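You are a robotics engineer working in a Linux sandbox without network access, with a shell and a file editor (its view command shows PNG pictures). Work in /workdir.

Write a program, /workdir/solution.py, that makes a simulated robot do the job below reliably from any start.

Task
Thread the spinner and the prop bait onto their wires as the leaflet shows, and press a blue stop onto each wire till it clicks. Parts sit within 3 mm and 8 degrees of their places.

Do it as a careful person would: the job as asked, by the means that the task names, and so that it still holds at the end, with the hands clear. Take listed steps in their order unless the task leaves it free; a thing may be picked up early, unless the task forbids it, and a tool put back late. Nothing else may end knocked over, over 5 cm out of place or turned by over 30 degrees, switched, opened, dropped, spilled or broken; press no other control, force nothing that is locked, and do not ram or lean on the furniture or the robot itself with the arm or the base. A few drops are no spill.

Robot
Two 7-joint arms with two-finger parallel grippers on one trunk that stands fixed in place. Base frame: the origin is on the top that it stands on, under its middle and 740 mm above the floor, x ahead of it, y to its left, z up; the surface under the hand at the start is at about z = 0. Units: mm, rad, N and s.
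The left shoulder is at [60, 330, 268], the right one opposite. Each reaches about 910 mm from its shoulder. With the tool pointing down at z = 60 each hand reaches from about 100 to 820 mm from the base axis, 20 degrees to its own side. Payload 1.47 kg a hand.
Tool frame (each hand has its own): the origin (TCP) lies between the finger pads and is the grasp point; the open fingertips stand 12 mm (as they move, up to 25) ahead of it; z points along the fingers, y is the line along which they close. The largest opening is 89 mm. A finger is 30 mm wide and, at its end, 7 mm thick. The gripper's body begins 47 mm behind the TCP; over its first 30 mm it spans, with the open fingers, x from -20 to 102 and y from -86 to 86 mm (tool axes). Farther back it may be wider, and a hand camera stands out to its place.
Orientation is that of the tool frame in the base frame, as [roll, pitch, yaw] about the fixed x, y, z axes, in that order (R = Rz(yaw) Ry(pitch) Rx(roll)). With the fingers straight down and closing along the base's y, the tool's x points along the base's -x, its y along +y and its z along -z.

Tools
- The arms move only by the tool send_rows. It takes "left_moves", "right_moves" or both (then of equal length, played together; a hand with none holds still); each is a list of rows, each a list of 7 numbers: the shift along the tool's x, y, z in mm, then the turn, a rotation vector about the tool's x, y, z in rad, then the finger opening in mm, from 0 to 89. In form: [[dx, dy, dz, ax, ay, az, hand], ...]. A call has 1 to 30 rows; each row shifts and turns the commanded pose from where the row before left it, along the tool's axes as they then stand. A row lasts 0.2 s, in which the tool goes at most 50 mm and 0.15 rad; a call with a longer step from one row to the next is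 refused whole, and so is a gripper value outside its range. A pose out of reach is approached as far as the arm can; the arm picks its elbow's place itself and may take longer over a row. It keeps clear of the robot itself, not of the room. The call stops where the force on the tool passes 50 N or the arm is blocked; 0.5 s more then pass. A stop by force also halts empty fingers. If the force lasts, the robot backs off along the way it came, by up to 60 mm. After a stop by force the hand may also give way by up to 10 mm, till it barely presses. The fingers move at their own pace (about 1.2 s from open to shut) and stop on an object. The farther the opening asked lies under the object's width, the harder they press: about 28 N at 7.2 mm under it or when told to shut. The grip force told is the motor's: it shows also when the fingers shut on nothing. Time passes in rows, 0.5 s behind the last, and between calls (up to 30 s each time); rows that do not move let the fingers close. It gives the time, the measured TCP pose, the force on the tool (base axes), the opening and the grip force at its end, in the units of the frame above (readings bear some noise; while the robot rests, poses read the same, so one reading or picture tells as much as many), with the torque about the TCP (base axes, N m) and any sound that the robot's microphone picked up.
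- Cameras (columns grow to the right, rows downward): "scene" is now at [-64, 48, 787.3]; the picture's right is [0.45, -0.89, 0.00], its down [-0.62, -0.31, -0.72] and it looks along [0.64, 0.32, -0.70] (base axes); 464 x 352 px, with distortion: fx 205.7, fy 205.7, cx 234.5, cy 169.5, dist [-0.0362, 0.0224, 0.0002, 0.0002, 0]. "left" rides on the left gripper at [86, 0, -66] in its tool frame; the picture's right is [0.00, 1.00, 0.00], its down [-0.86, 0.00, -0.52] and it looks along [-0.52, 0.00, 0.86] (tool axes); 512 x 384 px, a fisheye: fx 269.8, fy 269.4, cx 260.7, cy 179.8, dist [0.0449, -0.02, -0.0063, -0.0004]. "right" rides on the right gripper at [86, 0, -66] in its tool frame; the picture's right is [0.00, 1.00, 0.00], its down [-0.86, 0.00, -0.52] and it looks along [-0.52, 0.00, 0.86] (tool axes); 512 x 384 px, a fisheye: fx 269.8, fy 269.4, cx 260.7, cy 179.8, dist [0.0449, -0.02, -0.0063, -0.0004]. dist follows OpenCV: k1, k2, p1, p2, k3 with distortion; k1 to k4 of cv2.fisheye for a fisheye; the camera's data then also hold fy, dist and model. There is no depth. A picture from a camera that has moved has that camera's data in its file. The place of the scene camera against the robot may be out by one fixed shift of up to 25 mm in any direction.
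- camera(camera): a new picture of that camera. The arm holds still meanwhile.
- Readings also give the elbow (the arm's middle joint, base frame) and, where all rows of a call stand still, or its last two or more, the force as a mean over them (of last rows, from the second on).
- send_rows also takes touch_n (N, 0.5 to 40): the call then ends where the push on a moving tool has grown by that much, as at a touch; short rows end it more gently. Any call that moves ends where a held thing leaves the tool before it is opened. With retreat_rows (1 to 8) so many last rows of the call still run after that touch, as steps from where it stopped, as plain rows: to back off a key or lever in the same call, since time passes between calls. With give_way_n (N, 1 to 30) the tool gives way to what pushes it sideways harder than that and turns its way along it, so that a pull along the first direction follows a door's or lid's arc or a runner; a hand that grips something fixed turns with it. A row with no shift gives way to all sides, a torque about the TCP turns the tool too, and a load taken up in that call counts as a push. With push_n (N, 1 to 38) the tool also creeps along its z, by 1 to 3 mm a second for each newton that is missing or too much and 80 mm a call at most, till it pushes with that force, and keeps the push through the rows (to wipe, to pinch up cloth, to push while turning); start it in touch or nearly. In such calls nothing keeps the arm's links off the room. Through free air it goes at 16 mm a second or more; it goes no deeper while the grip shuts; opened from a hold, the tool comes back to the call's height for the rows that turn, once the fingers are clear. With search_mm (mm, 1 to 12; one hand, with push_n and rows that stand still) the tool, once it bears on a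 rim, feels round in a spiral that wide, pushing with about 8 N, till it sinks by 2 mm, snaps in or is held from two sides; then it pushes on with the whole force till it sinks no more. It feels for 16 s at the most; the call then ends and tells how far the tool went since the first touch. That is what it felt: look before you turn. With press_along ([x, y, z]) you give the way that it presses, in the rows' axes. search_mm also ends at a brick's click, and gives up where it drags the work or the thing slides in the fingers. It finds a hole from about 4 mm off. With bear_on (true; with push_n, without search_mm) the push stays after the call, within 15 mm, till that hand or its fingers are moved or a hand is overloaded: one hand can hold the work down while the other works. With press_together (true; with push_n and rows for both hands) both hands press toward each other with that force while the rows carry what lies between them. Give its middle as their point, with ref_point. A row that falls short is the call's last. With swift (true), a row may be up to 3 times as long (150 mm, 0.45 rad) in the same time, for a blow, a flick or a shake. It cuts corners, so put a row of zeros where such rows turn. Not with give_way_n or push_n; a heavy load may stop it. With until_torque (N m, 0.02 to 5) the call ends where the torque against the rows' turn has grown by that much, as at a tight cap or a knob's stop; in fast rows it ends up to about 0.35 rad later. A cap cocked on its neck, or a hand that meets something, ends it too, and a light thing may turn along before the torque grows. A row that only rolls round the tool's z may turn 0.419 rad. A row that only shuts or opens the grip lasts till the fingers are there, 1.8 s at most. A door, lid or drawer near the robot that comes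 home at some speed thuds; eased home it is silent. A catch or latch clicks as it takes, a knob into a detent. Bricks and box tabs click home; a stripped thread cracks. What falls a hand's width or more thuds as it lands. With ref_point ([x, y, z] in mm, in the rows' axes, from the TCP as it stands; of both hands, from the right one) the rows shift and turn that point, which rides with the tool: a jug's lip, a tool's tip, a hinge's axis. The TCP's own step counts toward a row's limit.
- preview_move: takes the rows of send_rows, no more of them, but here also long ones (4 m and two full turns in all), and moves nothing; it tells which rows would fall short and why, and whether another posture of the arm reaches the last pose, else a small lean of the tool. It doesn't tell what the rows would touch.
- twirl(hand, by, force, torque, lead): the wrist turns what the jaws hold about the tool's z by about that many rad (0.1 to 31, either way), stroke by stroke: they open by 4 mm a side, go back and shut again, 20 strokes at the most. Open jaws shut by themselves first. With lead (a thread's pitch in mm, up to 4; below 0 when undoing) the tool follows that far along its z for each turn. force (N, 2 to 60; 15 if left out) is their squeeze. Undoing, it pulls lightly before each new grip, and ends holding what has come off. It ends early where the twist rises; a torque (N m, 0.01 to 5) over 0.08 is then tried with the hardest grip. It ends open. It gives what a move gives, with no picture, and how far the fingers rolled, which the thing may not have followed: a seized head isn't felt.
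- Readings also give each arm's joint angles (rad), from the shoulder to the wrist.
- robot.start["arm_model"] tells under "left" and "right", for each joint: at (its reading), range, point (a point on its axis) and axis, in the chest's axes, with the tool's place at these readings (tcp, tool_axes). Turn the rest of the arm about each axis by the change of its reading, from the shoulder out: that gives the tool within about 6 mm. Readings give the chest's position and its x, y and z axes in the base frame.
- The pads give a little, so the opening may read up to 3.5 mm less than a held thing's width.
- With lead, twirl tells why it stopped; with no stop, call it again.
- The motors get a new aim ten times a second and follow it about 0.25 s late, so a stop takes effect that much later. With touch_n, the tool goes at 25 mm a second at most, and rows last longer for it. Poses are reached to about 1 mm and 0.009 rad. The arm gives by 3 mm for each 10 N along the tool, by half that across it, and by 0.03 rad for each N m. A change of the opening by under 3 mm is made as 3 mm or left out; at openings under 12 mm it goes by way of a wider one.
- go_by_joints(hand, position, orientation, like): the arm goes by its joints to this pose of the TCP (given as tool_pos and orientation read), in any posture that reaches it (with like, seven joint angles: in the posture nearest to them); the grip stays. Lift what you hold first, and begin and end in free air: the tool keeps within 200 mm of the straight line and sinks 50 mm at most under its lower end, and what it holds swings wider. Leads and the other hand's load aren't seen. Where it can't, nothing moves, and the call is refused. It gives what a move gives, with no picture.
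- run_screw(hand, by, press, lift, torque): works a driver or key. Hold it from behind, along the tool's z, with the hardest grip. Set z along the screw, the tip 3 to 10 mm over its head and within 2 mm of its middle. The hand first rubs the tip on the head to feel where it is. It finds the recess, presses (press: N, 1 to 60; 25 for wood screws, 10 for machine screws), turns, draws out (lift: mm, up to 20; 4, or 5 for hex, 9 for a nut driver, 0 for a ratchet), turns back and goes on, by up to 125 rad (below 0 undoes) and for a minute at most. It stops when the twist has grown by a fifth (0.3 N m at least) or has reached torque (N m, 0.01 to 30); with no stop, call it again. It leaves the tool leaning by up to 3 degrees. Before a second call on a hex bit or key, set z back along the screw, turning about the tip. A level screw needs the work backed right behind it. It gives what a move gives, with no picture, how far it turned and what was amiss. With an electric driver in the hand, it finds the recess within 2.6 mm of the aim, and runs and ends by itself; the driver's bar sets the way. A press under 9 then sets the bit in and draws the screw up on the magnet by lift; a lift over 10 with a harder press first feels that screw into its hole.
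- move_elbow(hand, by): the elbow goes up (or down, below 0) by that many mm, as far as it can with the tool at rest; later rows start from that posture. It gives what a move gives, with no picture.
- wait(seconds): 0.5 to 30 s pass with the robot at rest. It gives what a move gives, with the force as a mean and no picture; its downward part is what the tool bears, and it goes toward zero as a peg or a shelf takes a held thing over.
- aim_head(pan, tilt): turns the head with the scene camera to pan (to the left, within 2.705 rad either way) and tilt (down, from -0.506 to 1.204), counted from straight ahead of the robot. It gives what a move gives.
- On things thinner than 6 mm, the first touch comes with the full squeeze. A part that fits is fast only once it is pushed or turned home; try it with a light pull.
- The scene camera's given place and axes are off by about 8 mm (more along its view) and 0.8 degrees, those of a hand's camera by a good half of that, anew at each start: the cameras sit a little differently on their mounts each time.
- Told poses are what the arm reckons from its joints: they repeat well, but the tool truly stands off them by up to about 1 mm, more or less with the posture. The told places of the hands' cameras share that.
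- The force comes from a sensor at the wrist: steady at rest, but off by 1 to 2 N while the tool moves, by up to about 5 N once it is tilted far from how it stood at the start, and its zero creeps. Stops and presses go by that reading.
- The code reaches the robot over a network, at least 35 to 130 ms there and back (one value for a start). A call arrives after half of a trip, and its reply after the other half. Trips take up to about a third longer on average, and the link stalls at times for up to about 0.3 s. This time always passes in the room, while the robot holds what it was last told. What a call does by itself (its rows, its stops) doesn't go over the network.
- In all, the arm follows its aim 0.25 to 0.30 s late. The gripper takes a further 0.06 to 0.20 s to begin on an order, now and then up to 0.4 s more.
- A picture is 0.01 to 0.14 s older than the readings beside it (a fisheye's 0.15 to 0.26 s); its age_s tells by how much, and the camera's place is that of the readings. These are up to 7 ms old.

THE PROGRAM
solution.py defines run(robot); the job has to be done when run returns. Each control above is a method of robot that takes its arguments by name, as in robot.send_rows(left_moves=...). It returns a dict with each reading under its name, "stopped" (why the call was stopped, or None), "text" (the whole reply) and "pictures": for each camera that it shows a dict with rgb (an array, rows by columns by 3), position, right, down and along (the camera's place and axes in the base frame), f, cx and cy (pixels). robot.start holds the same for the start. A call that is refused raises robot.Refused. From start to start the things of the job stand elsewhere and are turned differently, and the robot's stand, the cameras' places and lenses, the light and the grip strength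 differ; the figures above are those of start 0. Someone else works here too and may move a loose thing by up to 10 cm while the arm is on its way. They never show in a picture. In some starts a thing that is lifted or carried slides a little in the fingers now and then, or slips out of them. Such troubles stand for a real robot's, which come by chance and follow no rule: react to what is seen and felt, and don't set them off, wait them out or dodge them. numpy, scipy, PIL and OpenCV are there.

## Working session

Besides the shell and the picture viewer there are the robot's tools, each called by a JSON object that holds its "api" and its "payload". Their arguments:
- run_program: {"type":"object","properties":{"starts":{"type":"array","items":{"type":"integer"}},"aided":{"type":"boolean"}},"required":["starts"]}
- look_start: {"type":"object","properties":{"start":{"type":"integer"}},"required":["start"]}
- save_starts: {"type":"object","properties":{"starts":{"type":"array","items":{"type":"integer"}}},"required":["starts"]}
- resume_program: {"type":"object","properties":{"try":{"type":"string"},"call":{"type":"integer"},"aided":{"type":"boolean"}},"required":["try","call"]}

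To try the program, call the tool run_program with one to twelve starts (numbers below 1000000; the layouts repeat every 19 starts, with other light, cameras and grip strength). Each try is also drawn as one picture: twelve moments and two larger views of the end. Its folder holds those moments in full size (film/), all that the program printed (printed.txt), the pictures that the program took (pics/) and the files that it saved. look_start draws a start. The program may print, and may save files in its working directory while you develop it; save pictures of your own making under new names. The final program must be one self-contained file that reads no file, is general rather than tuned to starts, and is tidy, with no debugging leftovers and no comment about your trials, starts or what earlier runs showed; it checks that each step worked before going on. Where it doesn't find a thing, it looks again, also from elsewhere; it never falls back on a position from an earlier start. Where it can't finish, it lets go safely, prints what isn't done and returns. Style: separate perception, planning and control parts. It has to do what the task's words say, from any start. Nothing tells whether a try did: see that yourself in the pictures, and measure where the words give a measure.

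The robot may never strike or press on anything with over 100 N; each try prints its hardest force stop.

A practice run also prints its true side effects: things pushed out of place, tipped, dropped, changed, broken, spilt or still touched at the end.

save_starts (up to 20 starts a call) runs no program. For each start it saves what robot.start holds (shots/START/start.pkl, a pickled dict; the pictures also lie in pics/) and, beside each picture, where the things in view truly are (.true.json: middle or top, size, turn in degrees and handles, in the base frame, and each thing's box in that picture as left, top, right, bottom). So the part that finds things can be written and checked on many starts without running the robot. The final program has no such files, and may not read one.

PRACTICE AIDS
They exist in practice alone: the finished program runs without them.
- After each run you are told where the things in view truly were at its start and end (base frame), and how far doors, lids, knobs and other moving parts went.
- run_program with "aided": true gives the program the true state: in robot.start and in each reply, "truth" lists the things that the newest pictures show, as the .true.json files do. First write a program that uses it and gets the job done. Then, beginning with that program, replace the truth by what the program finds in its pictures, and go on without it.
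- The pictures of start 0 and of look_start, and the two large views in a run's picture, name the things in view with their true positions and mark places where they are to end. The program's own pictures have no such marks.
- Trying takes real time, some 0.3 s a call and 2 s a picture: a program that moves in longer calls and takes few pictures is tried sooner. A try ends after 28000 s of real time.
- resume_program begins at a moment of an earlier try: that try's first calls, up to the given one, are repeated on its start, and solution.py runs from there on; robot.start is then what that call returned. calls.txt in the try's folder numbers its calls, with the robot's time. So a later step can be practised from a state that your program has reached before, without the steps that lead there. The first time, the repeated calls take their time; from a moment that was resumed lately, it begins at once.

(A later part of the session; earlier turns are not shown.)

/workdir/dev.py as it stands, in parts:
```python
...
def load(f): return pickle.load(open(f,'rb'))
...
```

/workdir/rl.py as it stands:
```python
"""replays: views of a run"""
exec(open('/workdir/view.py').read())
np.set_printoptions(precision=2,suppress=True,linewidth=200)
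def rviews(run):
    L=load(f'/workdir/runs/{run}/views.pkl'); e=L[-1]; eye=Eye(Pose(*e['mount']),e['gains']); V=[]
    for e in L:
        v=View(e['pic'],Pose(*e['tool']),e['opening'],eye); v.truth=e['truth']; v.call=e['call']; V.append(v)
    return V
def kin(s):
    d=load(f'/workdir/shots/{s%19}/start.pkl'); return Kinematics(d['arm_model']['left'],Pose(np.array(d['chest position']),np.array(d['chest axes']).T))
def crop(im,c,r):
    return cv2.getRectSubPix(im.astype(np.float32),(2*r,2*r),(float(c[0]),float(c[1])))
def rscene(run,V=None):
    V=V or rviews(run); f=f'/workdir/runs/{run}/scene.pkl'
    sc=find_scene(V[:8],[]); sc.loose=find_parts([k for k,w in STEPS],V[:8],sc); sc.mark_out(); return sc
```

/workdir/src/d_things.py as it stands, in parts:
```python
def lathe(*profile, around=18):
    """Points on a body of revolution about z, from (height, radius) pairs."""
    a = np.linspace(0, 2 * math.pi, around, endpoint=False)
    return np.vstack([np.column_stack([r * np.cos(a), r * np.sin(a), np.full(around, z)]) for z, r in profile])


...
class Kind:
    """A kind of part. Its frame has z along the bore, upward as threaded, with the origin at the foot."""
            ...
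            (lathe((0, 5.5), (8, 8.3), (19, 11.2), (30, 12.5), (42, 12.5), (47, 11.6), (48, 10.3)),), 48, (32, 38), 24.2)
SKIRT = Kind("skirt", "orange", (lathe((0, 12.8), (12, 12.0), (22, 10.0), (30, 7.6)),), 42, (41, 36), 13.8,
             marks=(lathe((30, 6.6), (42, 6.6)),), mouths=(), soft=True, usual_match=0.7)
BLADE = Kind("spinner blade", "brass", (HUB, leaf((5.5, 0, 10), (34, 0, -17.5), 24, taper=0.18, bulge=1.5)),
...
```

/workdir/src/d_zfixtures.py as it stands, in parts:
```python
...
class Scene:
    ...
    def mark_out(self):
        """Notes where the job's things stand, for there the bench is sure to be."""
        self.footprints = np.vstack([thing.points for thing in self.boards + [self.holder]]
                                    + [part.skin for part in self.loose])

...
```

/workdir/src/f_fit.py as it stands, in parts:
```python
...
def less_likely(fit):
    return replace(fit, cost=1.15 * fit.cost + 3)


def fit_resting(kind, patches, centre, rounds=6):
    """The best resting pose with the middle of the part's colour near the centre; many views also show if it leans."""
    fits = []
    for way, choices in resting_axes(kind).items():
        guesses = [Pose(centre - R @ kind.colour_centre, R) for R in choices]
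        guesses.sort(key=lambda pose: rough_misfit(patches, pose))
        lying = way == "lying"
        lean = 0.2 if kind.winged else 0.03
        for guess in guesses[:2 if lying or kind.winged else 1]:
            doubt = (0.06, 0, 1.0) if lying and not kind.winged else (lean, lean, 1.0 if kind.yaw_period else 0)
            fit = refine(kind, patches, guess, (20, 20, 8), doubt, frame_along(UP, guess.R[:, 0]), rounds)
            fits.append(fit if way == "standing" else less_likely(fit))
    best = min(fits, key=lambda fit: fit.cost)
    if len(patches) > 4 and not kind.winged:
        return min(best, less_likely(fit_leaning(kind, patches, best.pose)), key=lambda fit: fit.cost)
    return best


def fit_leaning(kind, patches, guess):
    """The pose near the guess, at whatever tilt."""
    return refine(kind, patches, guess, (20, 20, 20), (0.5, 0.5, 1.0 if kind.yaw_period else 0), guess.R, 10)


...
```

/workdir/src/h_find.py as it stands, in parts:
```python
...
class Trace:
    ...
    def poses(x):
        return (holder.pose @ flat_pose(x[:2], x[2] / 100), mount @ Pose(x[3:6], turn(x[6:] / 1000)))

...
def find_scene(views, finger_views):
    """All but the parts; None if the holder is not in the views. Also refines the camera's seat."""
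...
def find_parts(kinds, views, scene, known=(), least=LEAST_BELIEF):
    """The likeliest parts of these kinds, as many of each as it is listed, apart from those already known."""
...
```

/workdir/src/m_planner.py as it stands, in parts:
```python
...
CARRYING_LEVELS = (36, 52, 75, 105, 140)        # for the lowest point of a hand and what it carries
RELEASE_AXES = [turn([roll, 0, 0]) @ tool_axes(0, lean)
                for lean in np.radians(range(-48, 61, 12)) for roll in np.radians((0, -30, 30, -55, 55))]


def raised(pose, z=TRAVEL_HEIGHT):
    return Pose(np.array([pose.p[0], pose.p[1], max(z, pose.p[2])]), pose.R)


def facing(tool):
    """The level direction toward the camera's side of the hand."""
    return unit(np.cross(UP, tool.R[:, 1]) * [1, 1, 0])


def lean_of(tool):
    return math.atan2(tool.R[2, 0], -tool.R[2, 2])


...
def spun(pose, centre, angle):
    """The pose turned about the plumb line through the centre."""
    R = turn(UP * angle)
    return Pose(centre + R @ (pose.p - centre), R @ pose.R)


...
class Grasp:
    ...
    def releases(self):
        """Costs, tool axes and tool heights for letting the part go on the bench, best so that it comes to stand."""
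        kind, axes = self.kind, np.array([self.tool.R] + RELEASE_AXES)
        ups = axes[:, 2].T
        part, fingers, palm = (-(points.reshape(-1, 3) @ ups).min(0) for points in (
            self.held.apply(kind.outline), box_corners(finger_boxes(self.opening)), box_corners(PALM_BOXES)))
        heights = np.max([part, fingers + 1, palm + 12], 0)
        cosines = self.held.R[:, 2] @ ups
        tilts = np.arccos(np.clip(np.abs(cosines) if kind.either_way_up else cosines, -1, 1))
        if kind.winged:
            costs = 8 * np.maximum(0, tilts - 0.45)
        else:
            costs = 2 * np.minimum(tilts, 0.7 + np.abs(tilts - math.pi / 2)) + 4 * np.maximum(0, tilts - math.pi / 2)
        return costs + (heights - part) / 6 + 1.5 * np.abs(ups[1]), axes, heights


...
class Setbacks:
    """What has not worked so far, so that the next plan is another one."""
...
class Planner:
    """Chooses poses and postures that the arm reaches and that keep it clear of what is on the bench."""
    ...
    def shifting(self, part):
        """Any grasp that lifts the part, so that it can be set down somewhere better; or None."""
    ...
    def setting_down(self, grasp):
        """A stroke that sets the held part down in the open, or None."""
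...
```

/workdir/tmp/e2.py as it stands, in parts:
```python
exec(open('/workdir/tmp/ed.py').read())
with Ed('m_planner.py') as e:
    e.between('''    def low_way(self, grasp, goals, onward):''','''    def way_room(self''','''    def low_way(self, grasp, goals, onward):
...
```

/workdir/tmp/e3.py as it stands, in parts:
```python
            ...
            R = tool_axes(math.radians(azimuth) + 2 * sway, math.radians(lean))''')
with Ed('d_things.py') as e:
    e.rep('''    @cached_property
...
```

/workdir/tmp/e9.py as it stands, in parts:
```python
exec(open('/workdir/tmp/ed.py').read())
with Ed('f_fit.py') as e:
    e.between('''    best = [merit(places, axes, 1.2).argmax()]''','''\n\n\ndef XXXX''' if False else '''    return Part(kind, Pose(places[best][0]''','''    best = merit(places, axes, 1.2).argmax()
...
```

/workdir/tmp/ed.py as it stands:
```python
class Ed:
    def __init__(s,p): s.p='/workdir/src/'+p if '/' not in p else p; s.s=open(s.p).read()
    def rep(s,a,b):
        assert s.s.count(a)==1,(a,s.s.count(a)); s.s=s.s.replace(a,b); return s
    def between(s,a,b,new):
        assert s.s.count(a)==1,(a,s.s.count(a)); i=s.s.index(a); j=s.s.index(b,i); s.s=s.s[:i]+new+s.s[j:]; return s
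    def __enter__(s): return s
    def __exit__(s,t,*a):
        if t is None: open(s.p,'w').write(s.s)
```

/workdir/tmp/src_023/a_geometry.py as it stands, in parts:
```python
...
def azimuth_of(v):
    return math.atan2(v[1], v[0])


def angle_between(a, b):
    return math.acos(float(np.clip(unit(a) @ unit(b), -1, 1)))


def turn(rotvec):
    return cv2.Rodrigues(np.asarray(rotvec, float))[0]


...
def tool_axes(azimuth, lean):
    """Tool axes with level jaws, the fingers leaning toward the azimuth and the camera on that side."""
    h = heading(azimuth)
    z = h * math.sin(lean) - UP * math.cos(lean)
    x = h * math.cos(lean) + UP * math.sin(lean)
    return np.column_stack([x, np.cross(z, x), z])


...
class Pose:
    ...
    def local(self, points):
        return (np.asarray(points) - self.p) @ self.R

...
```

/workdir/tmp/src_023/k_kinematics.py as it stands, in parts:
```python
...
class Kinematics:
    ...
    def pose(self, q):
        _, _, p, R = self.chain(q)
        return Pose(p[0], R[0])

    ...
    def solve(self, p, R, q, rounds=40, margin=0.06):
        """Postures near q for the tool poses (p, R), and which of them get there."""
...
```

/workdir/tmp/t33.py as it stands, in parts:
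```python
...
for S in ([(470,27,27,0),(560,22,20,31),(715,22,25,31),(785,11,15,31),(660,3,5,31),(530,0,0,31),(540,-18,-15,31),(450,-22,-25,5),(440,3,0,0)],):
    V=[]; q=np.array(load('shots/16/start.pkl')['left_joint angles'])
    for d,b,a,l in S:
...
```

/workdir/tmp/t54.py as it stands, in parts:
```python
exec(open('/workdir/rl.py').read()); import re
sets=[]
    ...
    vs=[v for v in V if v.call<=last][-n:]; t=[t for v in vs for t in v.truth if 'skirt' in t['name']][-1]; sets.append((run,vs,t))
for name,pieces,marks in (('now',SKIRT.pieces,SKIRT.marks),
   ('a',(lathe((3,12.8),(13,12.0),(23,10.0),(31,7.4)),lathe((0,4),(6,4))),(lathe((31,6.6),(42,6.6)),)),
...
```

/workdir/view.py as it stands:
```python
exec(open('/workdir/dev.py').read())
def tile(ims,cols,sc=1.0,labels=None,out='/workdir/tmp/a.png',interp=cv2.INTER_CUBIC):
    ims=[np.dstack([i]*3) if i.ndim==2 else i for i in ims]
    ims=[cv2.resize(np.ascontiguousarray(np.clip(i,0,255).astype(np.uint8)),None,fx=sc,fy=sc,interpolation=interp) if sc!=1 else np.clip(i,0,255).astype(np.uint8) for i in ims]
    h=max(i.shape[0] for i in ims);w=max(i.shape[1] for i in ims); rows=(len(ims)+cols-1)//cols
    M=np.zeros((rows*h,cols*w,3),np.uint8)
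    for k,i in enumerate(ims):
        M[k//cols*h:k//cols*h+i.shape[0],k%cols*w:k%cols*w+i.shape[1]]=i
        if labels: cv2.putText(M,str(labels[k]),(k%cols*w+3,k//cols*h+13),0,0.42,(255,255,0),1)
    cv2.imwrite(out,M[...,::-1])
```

```bash
cd /workdir; python - <<'E'
exec(open('/workdir/tmp/ed.py').read())
with Ed('d_things.py') as e:
    e.rep('''SKIRT = Kind("skirt", "orange", (lathe((0, 12.8), (12, 12.0), (22, 10.0), (30, 7.6)),), 42, (41, 36), 13.8,
             marks=(lathe((30, 6.6), (42, 6.6)),), mouths=(), soft=True, usual_match=0.7)''',
'''SKIRT = Kind("skirt", "orange", (lathe((0, 4), (3, 12.8), (13, 12.0), (23, 10.0), (31, 7.4)),), 42, (41, 36), 13.8,
             marks=(lathe((31, 6.6), (42, 6.6)),), mouths=(), soft=True, usual_match=0.7)''')
with Ed('f_fit.py') as e:
    e.rep('''    best = min(fits, key=lambda fit: fit.cost)
    if len(patches) > 4 and not kind.winged:
        return min(best, less_likely(fit_leaning(kind, patches, best.pose)), key=lambda fit: fit.cost)
    return best
''','''    if len(patches) > 4 and not kind.winged:
        fits += [less_likely(fit_leaning(kind, patches, fit.pose)) for fit in fits]
    return min(fits, key=lambda fit: fit.cost)
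''')
E
sed -i "s/^for name,pieces,marks in (('now',SKIRT.pieces,SKIRT.marks),/for name,pieces,marks in (('now',SKIRT.pieces,SKIRT.marks),)[:1] or ((0,0,0),/" tmp/t54.py; time python tmp/t54.py
```

```text
now 99/100 ax+0.2 lat0.9 0.91 208 | 81/83 ax+0.7 lat1.8 0.88 129 | 138/142 ax+0.6 lat0.6 0.89 1396 | 0/2 ax+0.9 lat1.2 0.90 297 | 99/100 ax+0.4 lat0.9 0.90 246 | 0/0 ax+0.9 lat0.8 0.77 60 | 0/0 ax+3.4 lat0.5 0.72 70 | 0/1 ax+0.5 lat1.0 0.67 43 | 0/1 ax+1.7 lat0.5 0.80 65 | 0/1 ax+1.8 lat0.6 0.74 64 | 19/22 ax-0.3 lat0.5 0.89 744
real	0m4.751s
user	0m7.059s
sys	0m0.503s
```

```bash
cd /workdir; cat > tmp/t55.py <<'E'
exec(open('/workdir/rl.py').read()); np.set_printoptions(precision=1)
deg=lambda a:round(math.degrees(a))
for run in sys.argv[1:]:
    s=int(run.split('start')[1]); V=rviews(run); sc=find_scene(V[:9],[]); sc.loose=find_parts([k for k,w in STEPS],V[:9],sc); sc.mark_out(); K=kin(s); q0=np.array(load(f'shots/{s%19}/start.pkl')['left_joint angles'])
    q0=K.solve(raised(K.pose(q0)).p,K.pose(q0).R,q0)[0][0]; SB=Setbacks()
    p0=[p for p in sc.loose if p.kind is SKIRT][0]; print(run,p0.middle,p0.axis)
    for k in range(8):
        p=replace(p0,pose=spun(p0.pose,p0.middle,k*math.pi/4)); sc.loose=[x for x in sc.loose if x.kind is not SKIRT]+[p]
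        t0=time.time(); P=Planner(K,sc,q0,SB,p); g=P.shifting(p)
        if g is None: print('none'); continue
        q=K.solve(g.hover.p,g.hover.R,g.posture)[0][0]; sc.loose.remove(p); P=Planner(K,sc,q,SB); st=P.setting_down(g)
        print('axis az',deg(azimuth_of(p.axis)),'grasp az',deg(azimuth_of(facing(g.tool))),'lean',deg(lean_of(g.tool)),'w',round(g.width,1),'pad',g.pad,'z',round(g.held.local(g.pad)[2]),'release',st and ('tilt',deg(angle_between((st.poses[1]@g.held).R[:,2],UP)),'lean',deg(lean_of(st.poses[1])),'az',deg(azimuth_of(facing(st.poses[1]))),'foot',(st.poses[1]@g.held).p),round(time.time()-t0,1),flush=True)
E
python tmp/t55.py 023_start7
```

```text
023_start7 [885.8 526.4  13.1] [0.8 0.6 0. ]
axis az 35 grasp az 20 lean 48 w 27.2 pad [-7.5  0.  17.4] z 20 release ('tilt', 88, 'lean', 48, 'az', 20, 'foot', array([503.5, 512.5,  12.5])) 1.5
axis az 80 grasp az 35 lean 48 w 41.0 pad [-7.5  0.  16.4] z 20 release ('tilt', 88, 'lean', 48, 'az', 0, 'foot', array([505.8, 509.9,  12.5])) 2.1
axis az 125 grasp az 35 lean 48 w 42.3 pad [-7.5  0.  16.3] z 21 release ('tilt', 89, 'lean', 0, 'az', -60, 'foot', array([502.2, 514.6,  12.7])) 1.4
axis az 170 grasp az -10 lean 48 w 13.9 pad [-7.5  0.  17.4] z 41 release ('tilt', 4, 'lean', -36, 'az', -120, 'foot', array([519.8, 523.3,   0.3])) 1.3
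axis az -145 grasp az 35 lean 48 w 13.9 pad [-7.5  0.  17.4] z 41 release ('tilt', 4, 'lean', -36, 'az', 180, 'foot', array([519. , 524.7,   0.3])) 1.1
axis az -100 grasp az 20 lean 48 w 43.5 pad [-7.5  0.  16.1] z 25 release ('tilt', 88, 'lean', 48, 'az', 90, 'foot', array([502.4, 535.2,  12.5])) 1.8
axis az -55 grasp az 35 lean 48 w 42.3 pad [-7.5  0.  16.3] z 21 release ('tilt', 89, 'lean', 0, 'az', 90, 'foot', array([499.6, 524.3,  12.7])) 1.3
axis az -10 grasp az 35 lean 48 w 41.0 pad [-7.5  0.  16.4] z 20 release ('tilt', 88, 'lean', 48, 'az', 60, 'foot', array([500.3, 519.3,  12.5])) 2.0
```

```bash
cd /workdir; sed -i 's/^    p0=\[p for p in sc.loose if p.kind is SKIRT\]\[0\]; print(run,p0.middle,p0.axis)/    p0=[p for p in sc.loose if p.kind is SKIRT][0]; R=turn([0,math.radians(99),0]); p0=Part(SKIRT,Pose(np.array([515,515,11.5])-R@SKIRT.middle,R)); p0=replace(p0,pose=p0.pose.shifted(-p0.skin[:,2].min()*UP)); print(run,p0.middle,p0.axis)/' tmp/t55.py; python tmp/t55.py 023_start7
```

```text
023_start7 [515.  515.   10.6] [ 1.   0.  -0.2]
axis az 0 grasp az 75 lean 0 w 43.2 pad [-7.5  0.  16.2] z 21 release ('tilt', 92, 'lean', 24, 'az', 60, 'foot', array([500.1, 529.3,  12.9])) 1.4
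axis az 45 grasp az 120 lean 0 w 43.2 pad [-7.5  0.  16.2] z 21 release ('tilt', 92, 'lean', 24, 'az', 90, 'foot', array([500.6, 518.5,  12.9])) 1.4
axis az 90 grasp az 165 lean 0 w 43.2 pad [-7.5  0.  16.2] z 21 release ('tilt', 89, 'lean', 36, 'az', 90, 'foot', array([500.6, 518.4,  12.7])) 1.3
axis az 135 grasp az 60 lean 0 w 43.2 pad [-7.5  0.  16.2] z 21 release ('tilt', 92, 'lean', 24, 'az', -30, 'foot', array([505.2, 510.5,  12.9])) 1.3
axis az 180 grasp az 105 lean 0 w 43.2 pad [-7.5  0.  16.2] z 21 release ('tilt', 92, 'lean', 24, 'az', -30, 'foot', array([505.2, 510.5,  12.9])) 1.4
axis az -135 grasp az 150 lean 0 w 43.2 pad [-7.5  0.  16.2] z 21 release ('tilt', 92, 'lean', 24, 'az', -30, 'foot', array([505.2, 510.5,  12.9])) 1.3
axis az -90 grasp az -15 lean 0 w 43.2 pad [-7.5  0.  16.2] z 21 release ('tilt', 89, 'lean', 36, 'az', 60, 'foot', array([500.1, 529.3,  12.7])) 1.3
axis az -45 grasp az 30 lean 12 w 43.2 pad [-7.5  0.  16.2] z 21 release ('tilt', 89, 'lean', 48, 'az', 60, 'foot', array([500.1, 529.3,  12.7])) 1.3
```

```bash
cd /workdir; python - <<'E'
exec(open('/workdir/tmp/ed.py').read())
with Ed('m_planner.py') as e:
    e.rep('''RELEASE_AXES = [turn([roll, 0, 0]) @ tool_axes(0, lean)
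                for lean in np.radians(range(-48, 61, 12)) for roll in np.radians((0, -30, 30, -55, 55))]
''','''RELEASE_AXES = ([tool_axes(0, lean) for lean in np.radians(range(-48, 79, 6))]
                + [turn([roll, 0, 0]) @ tool_axes(0, lean)
                   for lean in np.radians(range(-48, 61, 12)) for roll in np.radians((-30, 30, -55, 55))])
''')
    e.rep('''        return costs + (heights - part) / 6 + 1.5''','''        costs += 10 * kind.soft * np.minimum(tilts, 0.6)
        return costs + (heights - part) / 6 + 1.5''')
E
python tmp/t55.py 023_start7
```

```text
023_start7 [515.  515.   10.6] [ 1.   0.  -0.2]
axis az 0 grasp az 0 lean -24 w 20.4 pad [10.  0. 20.] z 36 release ('tilt', 9, 'lean', 66, 'az', 0, 'foot', array([517.3, 524.7,   0.6])) 1.6
axis az 45 grasp az 45 lean -24 w 20.4 pad [10.  0. 20.] z 36 release ('tilt', 9, 'lean', 66, 'az', 0, 'foot', array([517.3, 524.7,   0.6])) 1.6
axis az 90 grasp az -90 lean 60 w 23.6 pad [-8.5  0.  18.4] z 21 release ('tilt', 3, 'lean', -36, 'az', -120, 'foot', array([520. , 523.7,   0.2])) 1.3
axis az 135 grasp az -45 lean 60 w 23.6 pad [-8.5  0.  18.4] z 21 release ('tilt', 3, 'lean', -36, 'az', -120, 'foot', array([520. , 523.7,   0.2])) 1.4
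axis az 180 grasp az 0 lean 60 w 23.6 pad [-8.5  0.  18.4] z 21 release ('tilt', 3, 'lean', -36, 'az', -120, 'foot', array([520. , 523.7,   0.2])) 1.4
axis az -135 grasp az 45 lean 60 w 13.0 pad [-10.8   0.   20.7] z 41 release ('tilt', 3, 'lean', -42, 'az', 180, 'foot', array([521.7, 524.7,   0.2])) 1.6
axis az -90 grasp az 90 lean 60 w 23.6 pad [-8.5  0.  18.4] z 21 release ('tilt', 3, 'lean', -36, 'az', 180, 'foot', array([519.5, 524.7,   0.2])) 1.5
axis az -45 grasp az -45 lean -24 w 20.4 pad [10.  0. 20.] z 36 release ('tilt', 9, 'lean', 66, 'az', 0, 'foot', array([517.3, 524.7,   0.6])) 1.7
```

```bash
cd /workdir; cat > tmp/EXP <<'E'
def _main(robot):
    job=Job(robot); fs=job.first_survey
    def f():
        fs(); job.steps_left=[(SKIRT,SPINNER),(BULLET,SPINNER)][:1]
    job.first_survey=f; job.run()
E
echo 1.0 > tmp/INJECT
```

```text
(no output)
```

{"api": "run_program", "payload": {"starts": [7,1,4,8,10,11,13,18], "aided": true}}

```text
start 7: the program ran to its end; ended at 360 s after 211 calls; force stops 0; side effects: none; picture: runs/027_start7/film.png
truly, at the start (base frame, mm): wire holder middle [644.0, 282.0, 88.0], turned -143.0 degrees; lure skirt middle [886.0, 525.0, 14.0], turned 127.0 degrees; bullet weight middle [673.0, 518.0, 26.0], turned 86.0 degrees; red bead middle [567.0, 358.0, 7.0], turned -68.0 degrees; spinner blade middle [620.0, 646.0, 6.0], turned 152.0 degrees; white bead middle [594.0, 437.0, 7.0], turned 144.0 degrees; lure propeller middle [382.0, 267.0, 26.0], turned -144.0 degrees; white bead middle [748.0, 650.0, 7.0], turned -2.0 degrees; striped lure body middle [505.0, 308.0, 24.0], turned -173.0 degrees; red bead middle [430.0, 458.0, 7.0], turned 166.0 degrees; lure head middle [749.0,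 439.0, 25.0], turned -167.0 degrees; lure propeller middle [419.0, 216.0, 26.0], turned -144.0 degrees; wire stop middle [792.0, 491.0, 19.0], turned 33.0 degrees; wire stop middle [450.0, 363.0, 7.0], turned -172.0 degrees; blue t-shirt middle [241.0, 24.0, 30.0], its own corners (two of the hem, then the upper outer ends) [[345.0, 79.0, 3.0], [204.0, 67.0, 2.0], [205.0, 47.0, 14.0], [321.0, -2.0, 1.0]], the middle of its top edge [176.0, -1.0, 5.0], 19% lying open; lure parts board middle [402.0, 240.0, 14.0], turned -144.0 degrees
truly, at the end (base frame, mm): wire holder middle [644.0, 282.0, 88.0], turned -143.0 degrees; lure skirt middle [684.0, 312.0, 61.0], turned 158.0 degrees; bullet weight middle [673.0, 518.0, 26.0], turned 86.0 degrees; red bead middle [567.0, 358.0, 7.0], turned -68.0 degrees; spinner blade middle [620.0, 646.0, 6.0], turned 152.0 degrees; white bead middle [611.0, 350.0, 7.0], turned 143.0 degrees; lure propeller middle [382.0, 267.0, 26.0], turned -144.0 degrees; white bead middle [748.0, 650.0, 7.0], turned -2.0 degrees; striped lure body middle [505.0, 308.0, 24.0], turned -173.0 degrees; red bead middle [430.0, 458.0, 7.0], turned 166.0 degrees; lure head middle [749.0, 439.0, 25.0], turned -167.0 degrees; lure propeller middle [419.0, 216.0, 26.0], turned -144.0 degrees; wire stop middle [792.0, 491.0, 19.0], turned 33.0 degrees; wire stop middle [450.0, 363.0, 7.0], turned -172.0 degrees; leaflet middle [777.0, 163.0, 133.0], turned -135.0 degrees; lure parts board middle [750.0, 519.0, 21.0], turned -134.0 degrees
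Both lures are threaded, and both stops clicked.

start 1: the program ran to its end; ended at 452 s after 268 calls; force stops 0; side effects: none; picture: runs/027_start1/film.png
truly, at the start (base frame, mm): wire holder middle [610.0, 348.0, 88.0], turned 36.0 degrees; lure skirt middle [557.0, 478.0, 21.0], turned 67.0 degrees; bullet weight middle [750.0, 330.0, 14.0], turned 76.0 degrees; red bead middle [510.0, 450.0, 7.0], turned 108.0 degrees; spinner blade middle [710.0, 681.0, 6.0], turned 43.0 degrees; white bead middle [598.0, 183.0, 7.0], turned 42.0 degrees; lure propeller middle [409.0, 206.0, 26.0], turned -139.0 degrees; white bead middle [712.0, 516.0, 19.0], turned 35.0 degrees; striped lure body middle [562.0, 421.0, 24.0], turned -44.0 degrees; red bead middle [540.0, 394.0, 7.0], turned 168.0 degrees; lure head middle [572.0, 621.0, 13.0], turned -140.0 degrees; lure propeller middle [450.0, 159.0, 26.0], turned -139.0 degrees; wire stop middle [510.0, 275.0, 7.0], turned 36.0 degrees; blue t-shirt middle [241.0, 24.0, 30.0], its own corners (two of the hem, then the upper outer ends) [[345.0, 79.0, 3.0], [204.0, 67.0, 2.0], [205.0, 47.0, 14.0], [321.0, -2.0, 1.0]], the middle of its top edge [176.0, -1.0, 5.0], 19% lying open; lure parts board middle [431.0, 181.0, 14.0], turned -139.0 degrees
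truly, at the end (base frame, mm): wire holder middle [610.0, 348.0, 88.0], turned 36.0 degrees; lure skirt middle [570.0, 318.0, 61.0], turned 60.0 degrees; bullet weight middle [750.0, 330.0, 14.0], turned 76.0 degrees; red bead middle [510.0, 450.0, 7.0], turned 108.0 degrees; spinner blade middle [710.0, 681.0, 6.0], turned 43.0 degrees; white bead middle [598.0, 183.0, 7.0], turned 42.0 degrees; lure propeller middle [409.0, 206.0, 26.0], turned -139.0 degrees; white bead middle [712.0, 516.0, 19.0], turned 35.0 degrees; striped lure body middle [562.0, 421.0, 24.0], turned -44.0 degrees; red bead middle [540.0, 394.0, 7.0], turned 168.0 degrees; lure head middle [572.0, 621.0, 13.0], turned -140.0 degrees; lure propeller middle [450.0, 159.0, 26.0], turned -139.0 degrees; wire stop middle [510.0, 275.0, 7.0], turned 36.0 degrees; wire stop middle [629.0, 229.0, 7.0], turned 74.0 degrees; lure parts board middle [431.0, 181.0, 14.0], turned -139.0 degrees; leaflet middle [777.0, 163.0, 133.0], turned -135.0 degrees
Both lures are threaded, and both stops clicked.

start 4: the program ran to its end; ended at 124 s after 72 calls; force stops 0; side effects: none; picture: runs/027_start4/film.png
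truly, at the start (base frame, mm): wire holder middle [646.0, 370.0, 88.0], turned -123.0 degrees; lure skirt middle [772.0, 363.0, 21.0], turned 39.0 degrees; bullet weight middle [525.0, 466.0, 14.0], turned -40.0 degrees; red bead middle [333.0, 296.0, 7.0], turned -92.0 degrees; spinner blade middle [578.0, 519.0, 6.0], turned -62.0 degrees; white bead middle [297.0, 277.0, 7.0], turned -158.0 degrees; lure propeller middle [441.0, 256.0, 26.0], turned -136.0 degrees; white bead middle [733.0, 325.0, 7.0], turned 62.0 degrees; striped lure body middle [638.0, 219.0, 24.0], turned 52.0 degrees; red bead middle [495.0, 375.0, 7.0], turned 8.0 degrees; lure head middle [902.0, 505.0, 13.0], turned 86.0 degrees; lure propeller middle [485.0, 211.0, 26.0], turned -136.0 degrees; wire stop middle [569.0, 619.0, 7.0], turned -91.0 degrees; wire stop middle [436.0, 180.0, 19.0], turned 131.0 degrees; blue t-shirt middle [276.0, 59.0, 30.0], its own corners (two of the hem, then the upper outer ends) [[381.0, 114.0, 3.0], [239.0, 103.0, 2.0], [240.0, 83.0, 14.0], [357.0, 34.0, 1.0]], the middle of its top edge [212.0, 35.0, 5.0], 19% lying open; lure parts board middle [464.0, 232.0, 14.0], turned -136.0 degrees
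truly, at the end (base frame, mm): wire holder middle [646.0, 370.0, 88.0], turned -123.0 degrees; lure skirt middle [674.0, 412.0, 61.0], turned 43.0 degrees; bullet weight middle [525.0, 466.0, 14.0], turned -40.0 degrees; red bead middle [333.0, 296.0, 7.0], turned -92.0 degrees; spinner blade middle [578.0, 519.0, 6.0], turned -62.0 degrees; white bead middle [297.0, 277.0, 7.0], turned -158.0 degrees; lure propeller middle [441.0, 256.0, 26.0], turned -136.0 degrees; white bead middle [733.0, 325.0, 7.0], turned 62.0 degrees; striped lure body middle [638.0, 219.0, 24.0], turned 52.0 degrees; red bead middle [495.0, 375.0, 7.0], turned 8.0 degrees; lure head middle [902.0, 505.0, 13.0], turned 86.0 degrees; lure propeller middle [485.0, 211.0, 26.0], turned -136.0 degrees; wire stop middle [569.0, 619.0, 7.0], turned -91.0 degrees; wire stop middle [436.0, 180.0, 19.0], turned 131.0 degrees; lure parts board middle [769.0, 548.0, 21.0], turned -117.0 degrees; lure parts board middle [464.0, 232.0, 14.0], turned -136.0 degrees
Both lures are threaded, and both stops clicked.

start 8: the program ran to its end; ended at 132 s after 77 calls; force stops 0; side effects: none; picture: runs/027_start8/film.png
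truly, at the start (base frame, mm): wire holder middle [580.0, 369.0, 88.0], turned -135.0 degrees; lure skirt middle [551.0, 541.0, 21.0], turned -172.0 degrees; bullet weight middle [545.0, 448.0, 14.0], turned -77.0 degrees; red bead middle [477.0, 404.0, 7.0], turned -156.0 degrees; spinner blade middle [504.0, 453.0, 6.0], turned -39.0 degrees; white bead middle [587.0, 192.0, 7.0], turned -1.0 degrees; lure propeller middle [421.0, 222.0, 26.0], turned -133.0 degrees; white bead middle [687.0, 443.0, 19.0], turned -21.0 degrees; striped lure body middle [620.0, 275.0, 24.0], turned 164.0 degrees; red bead middle [674.0, 269.0, 7.0], turned 31.0 degrees; lure head middle [693.0, 662.0, 13.0], turned 163.0 degrees; lure propeller middle [467.0, 179.0, 26.0], turned -133.0 degrees; wire stop middle [680.0, 314.0, 7.0], turned 43.0 degrees; wire stop middle [367.0, 151.0, 7.0], turned -122.0 degrees; blue t-shirt middle [241.0, 24.0, 30.0], its own corners (two of the hem, then the upper outer ends) [[345.0, 79.0, 3.0], [204.0, 67.0, 2.0], [205.0, 47.0, 14.0], [321.0, -2.0, 1.0]], the middle of its top edge [176.0, -1.0, 5.0], 19% lying open; lure parts board middle [445.0, 199.0, 14.0], turned -133.0 degrees
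truly, at the end (base frame, mm): wire holder middle [580.0, 369.0, 88.0], turned -135.0 degrees; lure skirt middle [616.0, 404.0, 61.0], turned -170.0 degrees; bullet weight middle [545.0, 448.0, 14.0], turned -77.0 degrees; red bead middle [477.0, 404.0, 7.0], turned -156.0 degrees; spinner blade middle [504.0, 453.0, 6.0], turned -39.0 degrees; white bead middle [587.0, 192.0, 7.0], turned -1.0 degrees; lure propeller middle [421.0, 222.0, 26.0], turned -133.0 degrees; white bead middle [687.0, 443.0, 19.0], turned -21.0 degrees; striped lure body middle [620.0, 275.0, 24.0], turned 164.0 degrees; red bead middle [674.0, 269.0, 7.0], turned 31.0 degrees; lure head middle [693.0, 662.0, 13.0], turned 163.0 degrees; lure propeller middle [467.0, 179.0, 26.0], turned -133.0 degrees; wire stop middle [680.0, 314.0, 7.0], turned 43.0 degrees; wire stop middle [367.0, 151.0, 7.0], turned -122.0 degrees; lure parts board middle [445.0, 199.0, 14.0], turned -133.0 degrees; lure parts board middle [714.0, 502.0, 21.0], turned -135.0 degrees
Both lures are threaded, and both stops clicked.

start 10: the program ran to its end; ended at 246 s after 139 calls; force stops 0; side effects: none; picture: runs/027_start10/film.png
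truly, at the start (base frame, mm): wire holder middle [632.0, 328.0, 88.0], turned -133.0 degrees; lure skirt middle [805.0, 376.0, 21.0], turned -56.0 degrees; bullet weight middle [521.0, 414.0, 14.0], turned -116.0 degrees; red bead middle [426.0, 437.0, 7.0], turned 173.0 degrees; spinner blade middle [672.0, 555.0, 18.0], turned -45.0 degrees; white bead middle [538.0, 358.0, 7.0], turned -121.0 degrees; lure propeller middle [419.0, 219.0, 26.0], turned -133.0 degrees; white bead middle [492.0, 487.0, 7.0], turned -152.0 degrees; striped lure body middle [600.0, 187.0, 24.0], turned 26.0 degrees; red bead middle [465.0, 388.0, 7.0], turned 157.0 degrees; lure head middle [564.0, 452.0, 13.0], turned -131.0 degrees; lure propeller middle [465.0, 175.0, 26.0], turned -133.0 degrees; wire stop middle [610.0, 493.0, 7.0], turned 11.0 degrees; wire stop middle [447.0, 328.0, 7.0], turned 166.0 degrees; blue t-shirt middle [241.0, 24.0, 30.0], its own corners (two of the hem, then the upper outer ends) [[345.0, 79.0, 3.0], [204.0, 67.0, 2.0], [205.0, 47.0, 14.0], [321.0, -2.0, 1.0]], the middle of its top edge [176.0, -1.0, 5.0], 19% lying open; lure parts board middle [443.0, 196.0, 14.0], turned -133.0 degrees
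truly, at the end (base frame, mm): wire holder middle [632.0, 328.0, 88.0], turned -133.0 degrees; lure skirt middle [666.0, 365.0, 61.0], turned -52.0 degrees; bullet weight middle [521.0, 414.0, 14.0], turned -116.0 degrees; red bead middle [426.0, 437.0, 7.0], turned 173.0 degrees; spinner blade middle [672.0, 555.0, 18.0], turned -45.0 degrees; white bead middle [538.0, 358.0, 7.0], turned -121.0 degrees; lure propeller middle [419.0, 219.0, 26.0], turned -133.0 degrees; white bead middle [492.0, 487.0, 7.0], turned -152.0 degrees; striped lure body middle [600.0, 187.0, 24.0], turned 26.0 degrees; red bead middle [465.0, 388.0, 7.0], turned 157.0 degrees; lure head middle [564.0, 452.0, 13.0], turned -131.0 degrees; lure propeller middle [465.0, 175.0, 26.0], turned -133.0 degrees; wire stop middle [610.0, 493.0, 7.0], turned 11.0 degrees; wire stop middle [447.0, 328.0, 7.0], turned 166.0 degrees; lure parts board middle [714.0, 537.0, 21.0], turned -131.0 degrees; leaflet middle [777.0, 163.0, 133.0], turned -135.0 degrees
Both lures are threaded, and both stops clicked.

start 11: the program ran to its end; ended at 360 s after 207 calls; force stops 0; side effects: none; picture: runs/027_start11/film.png
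truly, at the start (base frame, mm): wire holder middle [569.0, 331.0, 88.0], turned 122.0 degrees; lure skirt middle [547.0, 525.0, 21.0], turned 112.0 degrees; bullet weight middle [695.0, 437.0, 26.0], turned -31.0 degrees; red bead middle [589.0, 443.0, 7.0], turned -161.0 degrees; spinner blade middle [670.0, 517.0, 18.0], turned -14.0 degrees; white bead middle [568.0, 150.0, 7.0], turned -31.0 degrees; lure propeller middle [399.0, 287.0, 26.0], turned -131.0 degrees; white bead middle [408.0, 453.0, 7.0], turned -89.0 degrees; striped lure body middle [622.0, 195.0, 24.0], turned 98.0 degrees; red bead middle [845.0, 405.0, 7.0], turned 84.0 degrees; lure head middle [480.0, 445.0, 13.0], turned -64.0 degrees; lure propeller middle [447.0, 246.0, 26.0], turned -131.0 degrees; wire stop middle [582.0, 614.0, 7.0], turned -117.0 degrees; wire stop middle [432.0, 125.0, 7.0], turned 62.0 degrees; lure parts board middle [424.0, 265.0, 14.0], turned -131.0 degrees; blue t-shirt middle [241.0, 24.0, 30.0], its own corners (two of the hem, then the upper outer ends) [[345.0, 79.0, 3.0], [204.0, 67.0, 2.0], [205.0, 47.0, 14.0], [321.0, -2.0, 1.0]], the middle of its top edge [176.0, -1.0, 5.0], 19% lying open
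truly, at the end (base frame, mm): wire holder middle [569.0, 331.0, 88.0], turned 122.0 degrees; lure skirt middle [596.0, 288.0, 61.0], turned -98.0 degrees; bullet weight middle [695.0, 437.0, 26.0], turned -31.0 degrees; red bead middle [589.0, 443.0, 7.0], turned -161.0 degrees; spinner blade middle [670.0, 517.0, 18.0], turned -14.0 degrees; white bead middle [568.0, 150.0, 7.0], turned -31.0 degrees; lure propeller middle [399.0, 287.0, 26.0], turned -131.0 degrees; white bead middle [408.0, 453.0, 7.0], turned -89.0 degrees; striped lure body middle [622.0, 195.0, 24.0], turned 98.0 degrees; red bead middle [845.0, 405.0, 7.0], turned 84.0 degrees; lure head middle [480.0, 445.0, 13.0], turned -64.0 degrees; lure propeller middle [447.0, 246.0, 26.0], turned -131.0 degrees; wire stop middle [582.0, 614.0, 7.0], turned -117.0 degrees; wire stop middle [432.0, 125.0, 7.0], turned 62.0 degrees; lure parts board middle [424.0, 265.0, 14.0], turned -131.0 degrees; leaflet middle [777.0, 163.0, 133.0], turned -135.0 degrees
Both lures are threaded, and both stops clicked.

start 13: the program ran to its end; ended at 163 s after 99 calls; force stops 0; side effects: none; picture: runs/027_start13/film.png
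truly, at the start (base frame, mm): wire holder middle [618.0, 332.0, 88.0], turned -146.0 degrees; lure skirt middle [585.0, 483.0, 21.0], turned -93.0 degrees; bullet weight middle [629.0, 614.0, 14.0], turned 135.0 degrees; red bead middle [515.0, 72.0, 7.0], turned 33.0 degrees; spinner blade middle [530.0, 529.0, 6.0], turned 85.0 degrees; white bead middle [501.0, 361.0, 7.0], turned 47.0 degrees; lure propeller middle [390.0, 254.0, 26.0], turned -125.0 degrees; white bead middle [671.0, 232.0, 7.0], turned 66.0 degrees; striped lure body middle [369.0, 337.0, 36.0], turned 54.0 degrees; red bead middle [438.0, 408.0, 7.0], turned 64.0 degrees; lure head middle [837.0, 415.0, 13.0], turned 47.0 degrees; lure propeller middle [441.0, 219.0, 26.0], turned -125.0 degrees; wire stop middle [537.0, 373.0, 7.0], turned 155.0 degrees; wire stop middle [413.0, 308.0, 19.0], turned 169.0 degrees; blue t-shirt middle [241.0, 24.0, 30.0], its own corners (two of the hem, then the upper outer ends) [[345.0, 79.0, 3.0], [204.0, 67.0, 2.0], [205.0, 47.0, 14.0], [321.0, -2.0, 1.0]], the middle of its top edge [176.0, -1.0, 5.0], 19% lying open; lure parts board middle [417.0, 236.0, 14.0], turned -125.0 degrees
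truly, at the end (base frame, mm): wire holder middle [618.0, 332.0, 88.0], turned -146.0 degrees; lure skirt middle [660.0, 360.0, 61.0], turned -100.0 degrees; bullet weight middle [629.0, 614.0, 14.0], turned 135.0 degrees; red bead middle [515.0, 72.0, 7.0], turned 33.0 degrees; spinner blade middle [530.0, 529.0, 6.0], turned 85.0 degrees; white bead middle [501.0, 361.0, 7.0], turned 47.0 degrees; lure propeller middle [390.0, 254.0, 26.0], turned -125.0 degrees; white bead middle [671.0, 232.0, 7.0], turned 66.0 degrees; striped lure body middle [369.0, 337.0, 36.0], turned 54.0 degrees; red bead middle [438.0, 408.0, 7.0], turned 64.0 degrees; lure head middle [837.0, 415.0, 13.0], turned 47.0 degrees; lure propeller middle [441.0, 219.0, 26.0], turned -125.0 degrees; wire stop middle [537.0, 373.0, 7.0], turned 155.0 degrees; wire stop middle [413.0, 308.0, 19.0], turned 169.0 degrees; leaflet middle [777.0, 163.0, 133.0], turned -135.0 degrees; lure parts board middle [417.0, 236.0, 14.0], turned -125.0 degrees
Both lures are threaded, and both stops clicked.

start 18: the program ran to its end; ended at 133 s after 73 calls; force stops 0; side effects: none; picture: runs/027_start18/film.png
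truly, at the start (base frame, mm): wire holder middle [642.0, 316.0, 88.0], turned -135.0 degrees; lure skirt middle [887.0, 501.0, 21.0], turned -23.0 degrees; bullet weight middle [410.0, 467.0, 14.0], turned 126.0 degrees; red bead middle [426.0, 106.0, 7.0], turned -67.0 degrees; spinner blade middle [638.0, 505.0, 11.0], turned 79.0 degrees; white bead middle [480.0, 247.0, 19.0], turned 14.0 degrees; lure propeller middle [434.0, 247.0, 26.0], turned -130.0 degrees; white bead middle [654.0, 670.0, 7.0], turned 114.0 degrees; striped lure body middle [595.0, 414.0, 24.0], turned -63.0 degrees; red bead middle [762.0, 503.0, 19.0], turned 163.0 degrees; lure head middle [524.0, 404.0, 13.0], turned -106.0 degrees; lure propeller middle [482.0, 206.0, 26.0], turned -130.0 degrees; wire stop middle [549.0, 530.0, 7.0], turned -143.0 degrees; wire stop middle [357.0, 266.0, 19.0], turned -6.0 degrees; lure parts board middle [459.0, 225.0, 14.0], turned -130.0 degrees; leaflet middle [753.0, 158.0, 133.0], turned -134.0 degrees
truly, at the end (base frame, mm): wire holder middle [642.0, 316.0, 88.0], turned -135.0 degrees; lure skirt middle [677.0, 351.0, 61.0], turned -60.0 degrees; bullet weight middle [410.0, 467.0, 14.0], turned 126.0 degrees; red bead middle [426.0, 106.0, 7.0], turned -67.0 degrees; spinner blade middle [638.0, 505.0, 11.0], turned 79.0 degrees; white bead middle [480.0, 247.0, 19.0], turned 14.0 degrees; lure propeller middle [434.0, 247.0, 26.0], turned -130.0 degrees; white bead middle [654.0, 670.0, 7.0], turned 114.0 degrees; striped lure body middle [595.0, 414.0, 24.0], turned -63.0 degrees; red bead middle [762.0, 503.0, 19.0], turned 163.0 degrees; lure head middle [524.0, 404.0, 13.0], turned -106.0 degrees; lure propeller middle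 [482.0, 206.0, 26.0], turned -130.0 degrees; wire stop middle [549.0, 530.0, 7.0], turned -143.0 degrees; wire stop middle [357.0, 266.0, 19.0], turned -6.0 degrees; lure parts board middle [729.0, 510.0, 21.0], turned -131.0 degrees; leaflet middle [753.0, 158.0, 133.0], turned -134.0 degrees
Both lures are threaded, and both stops clicked.
```

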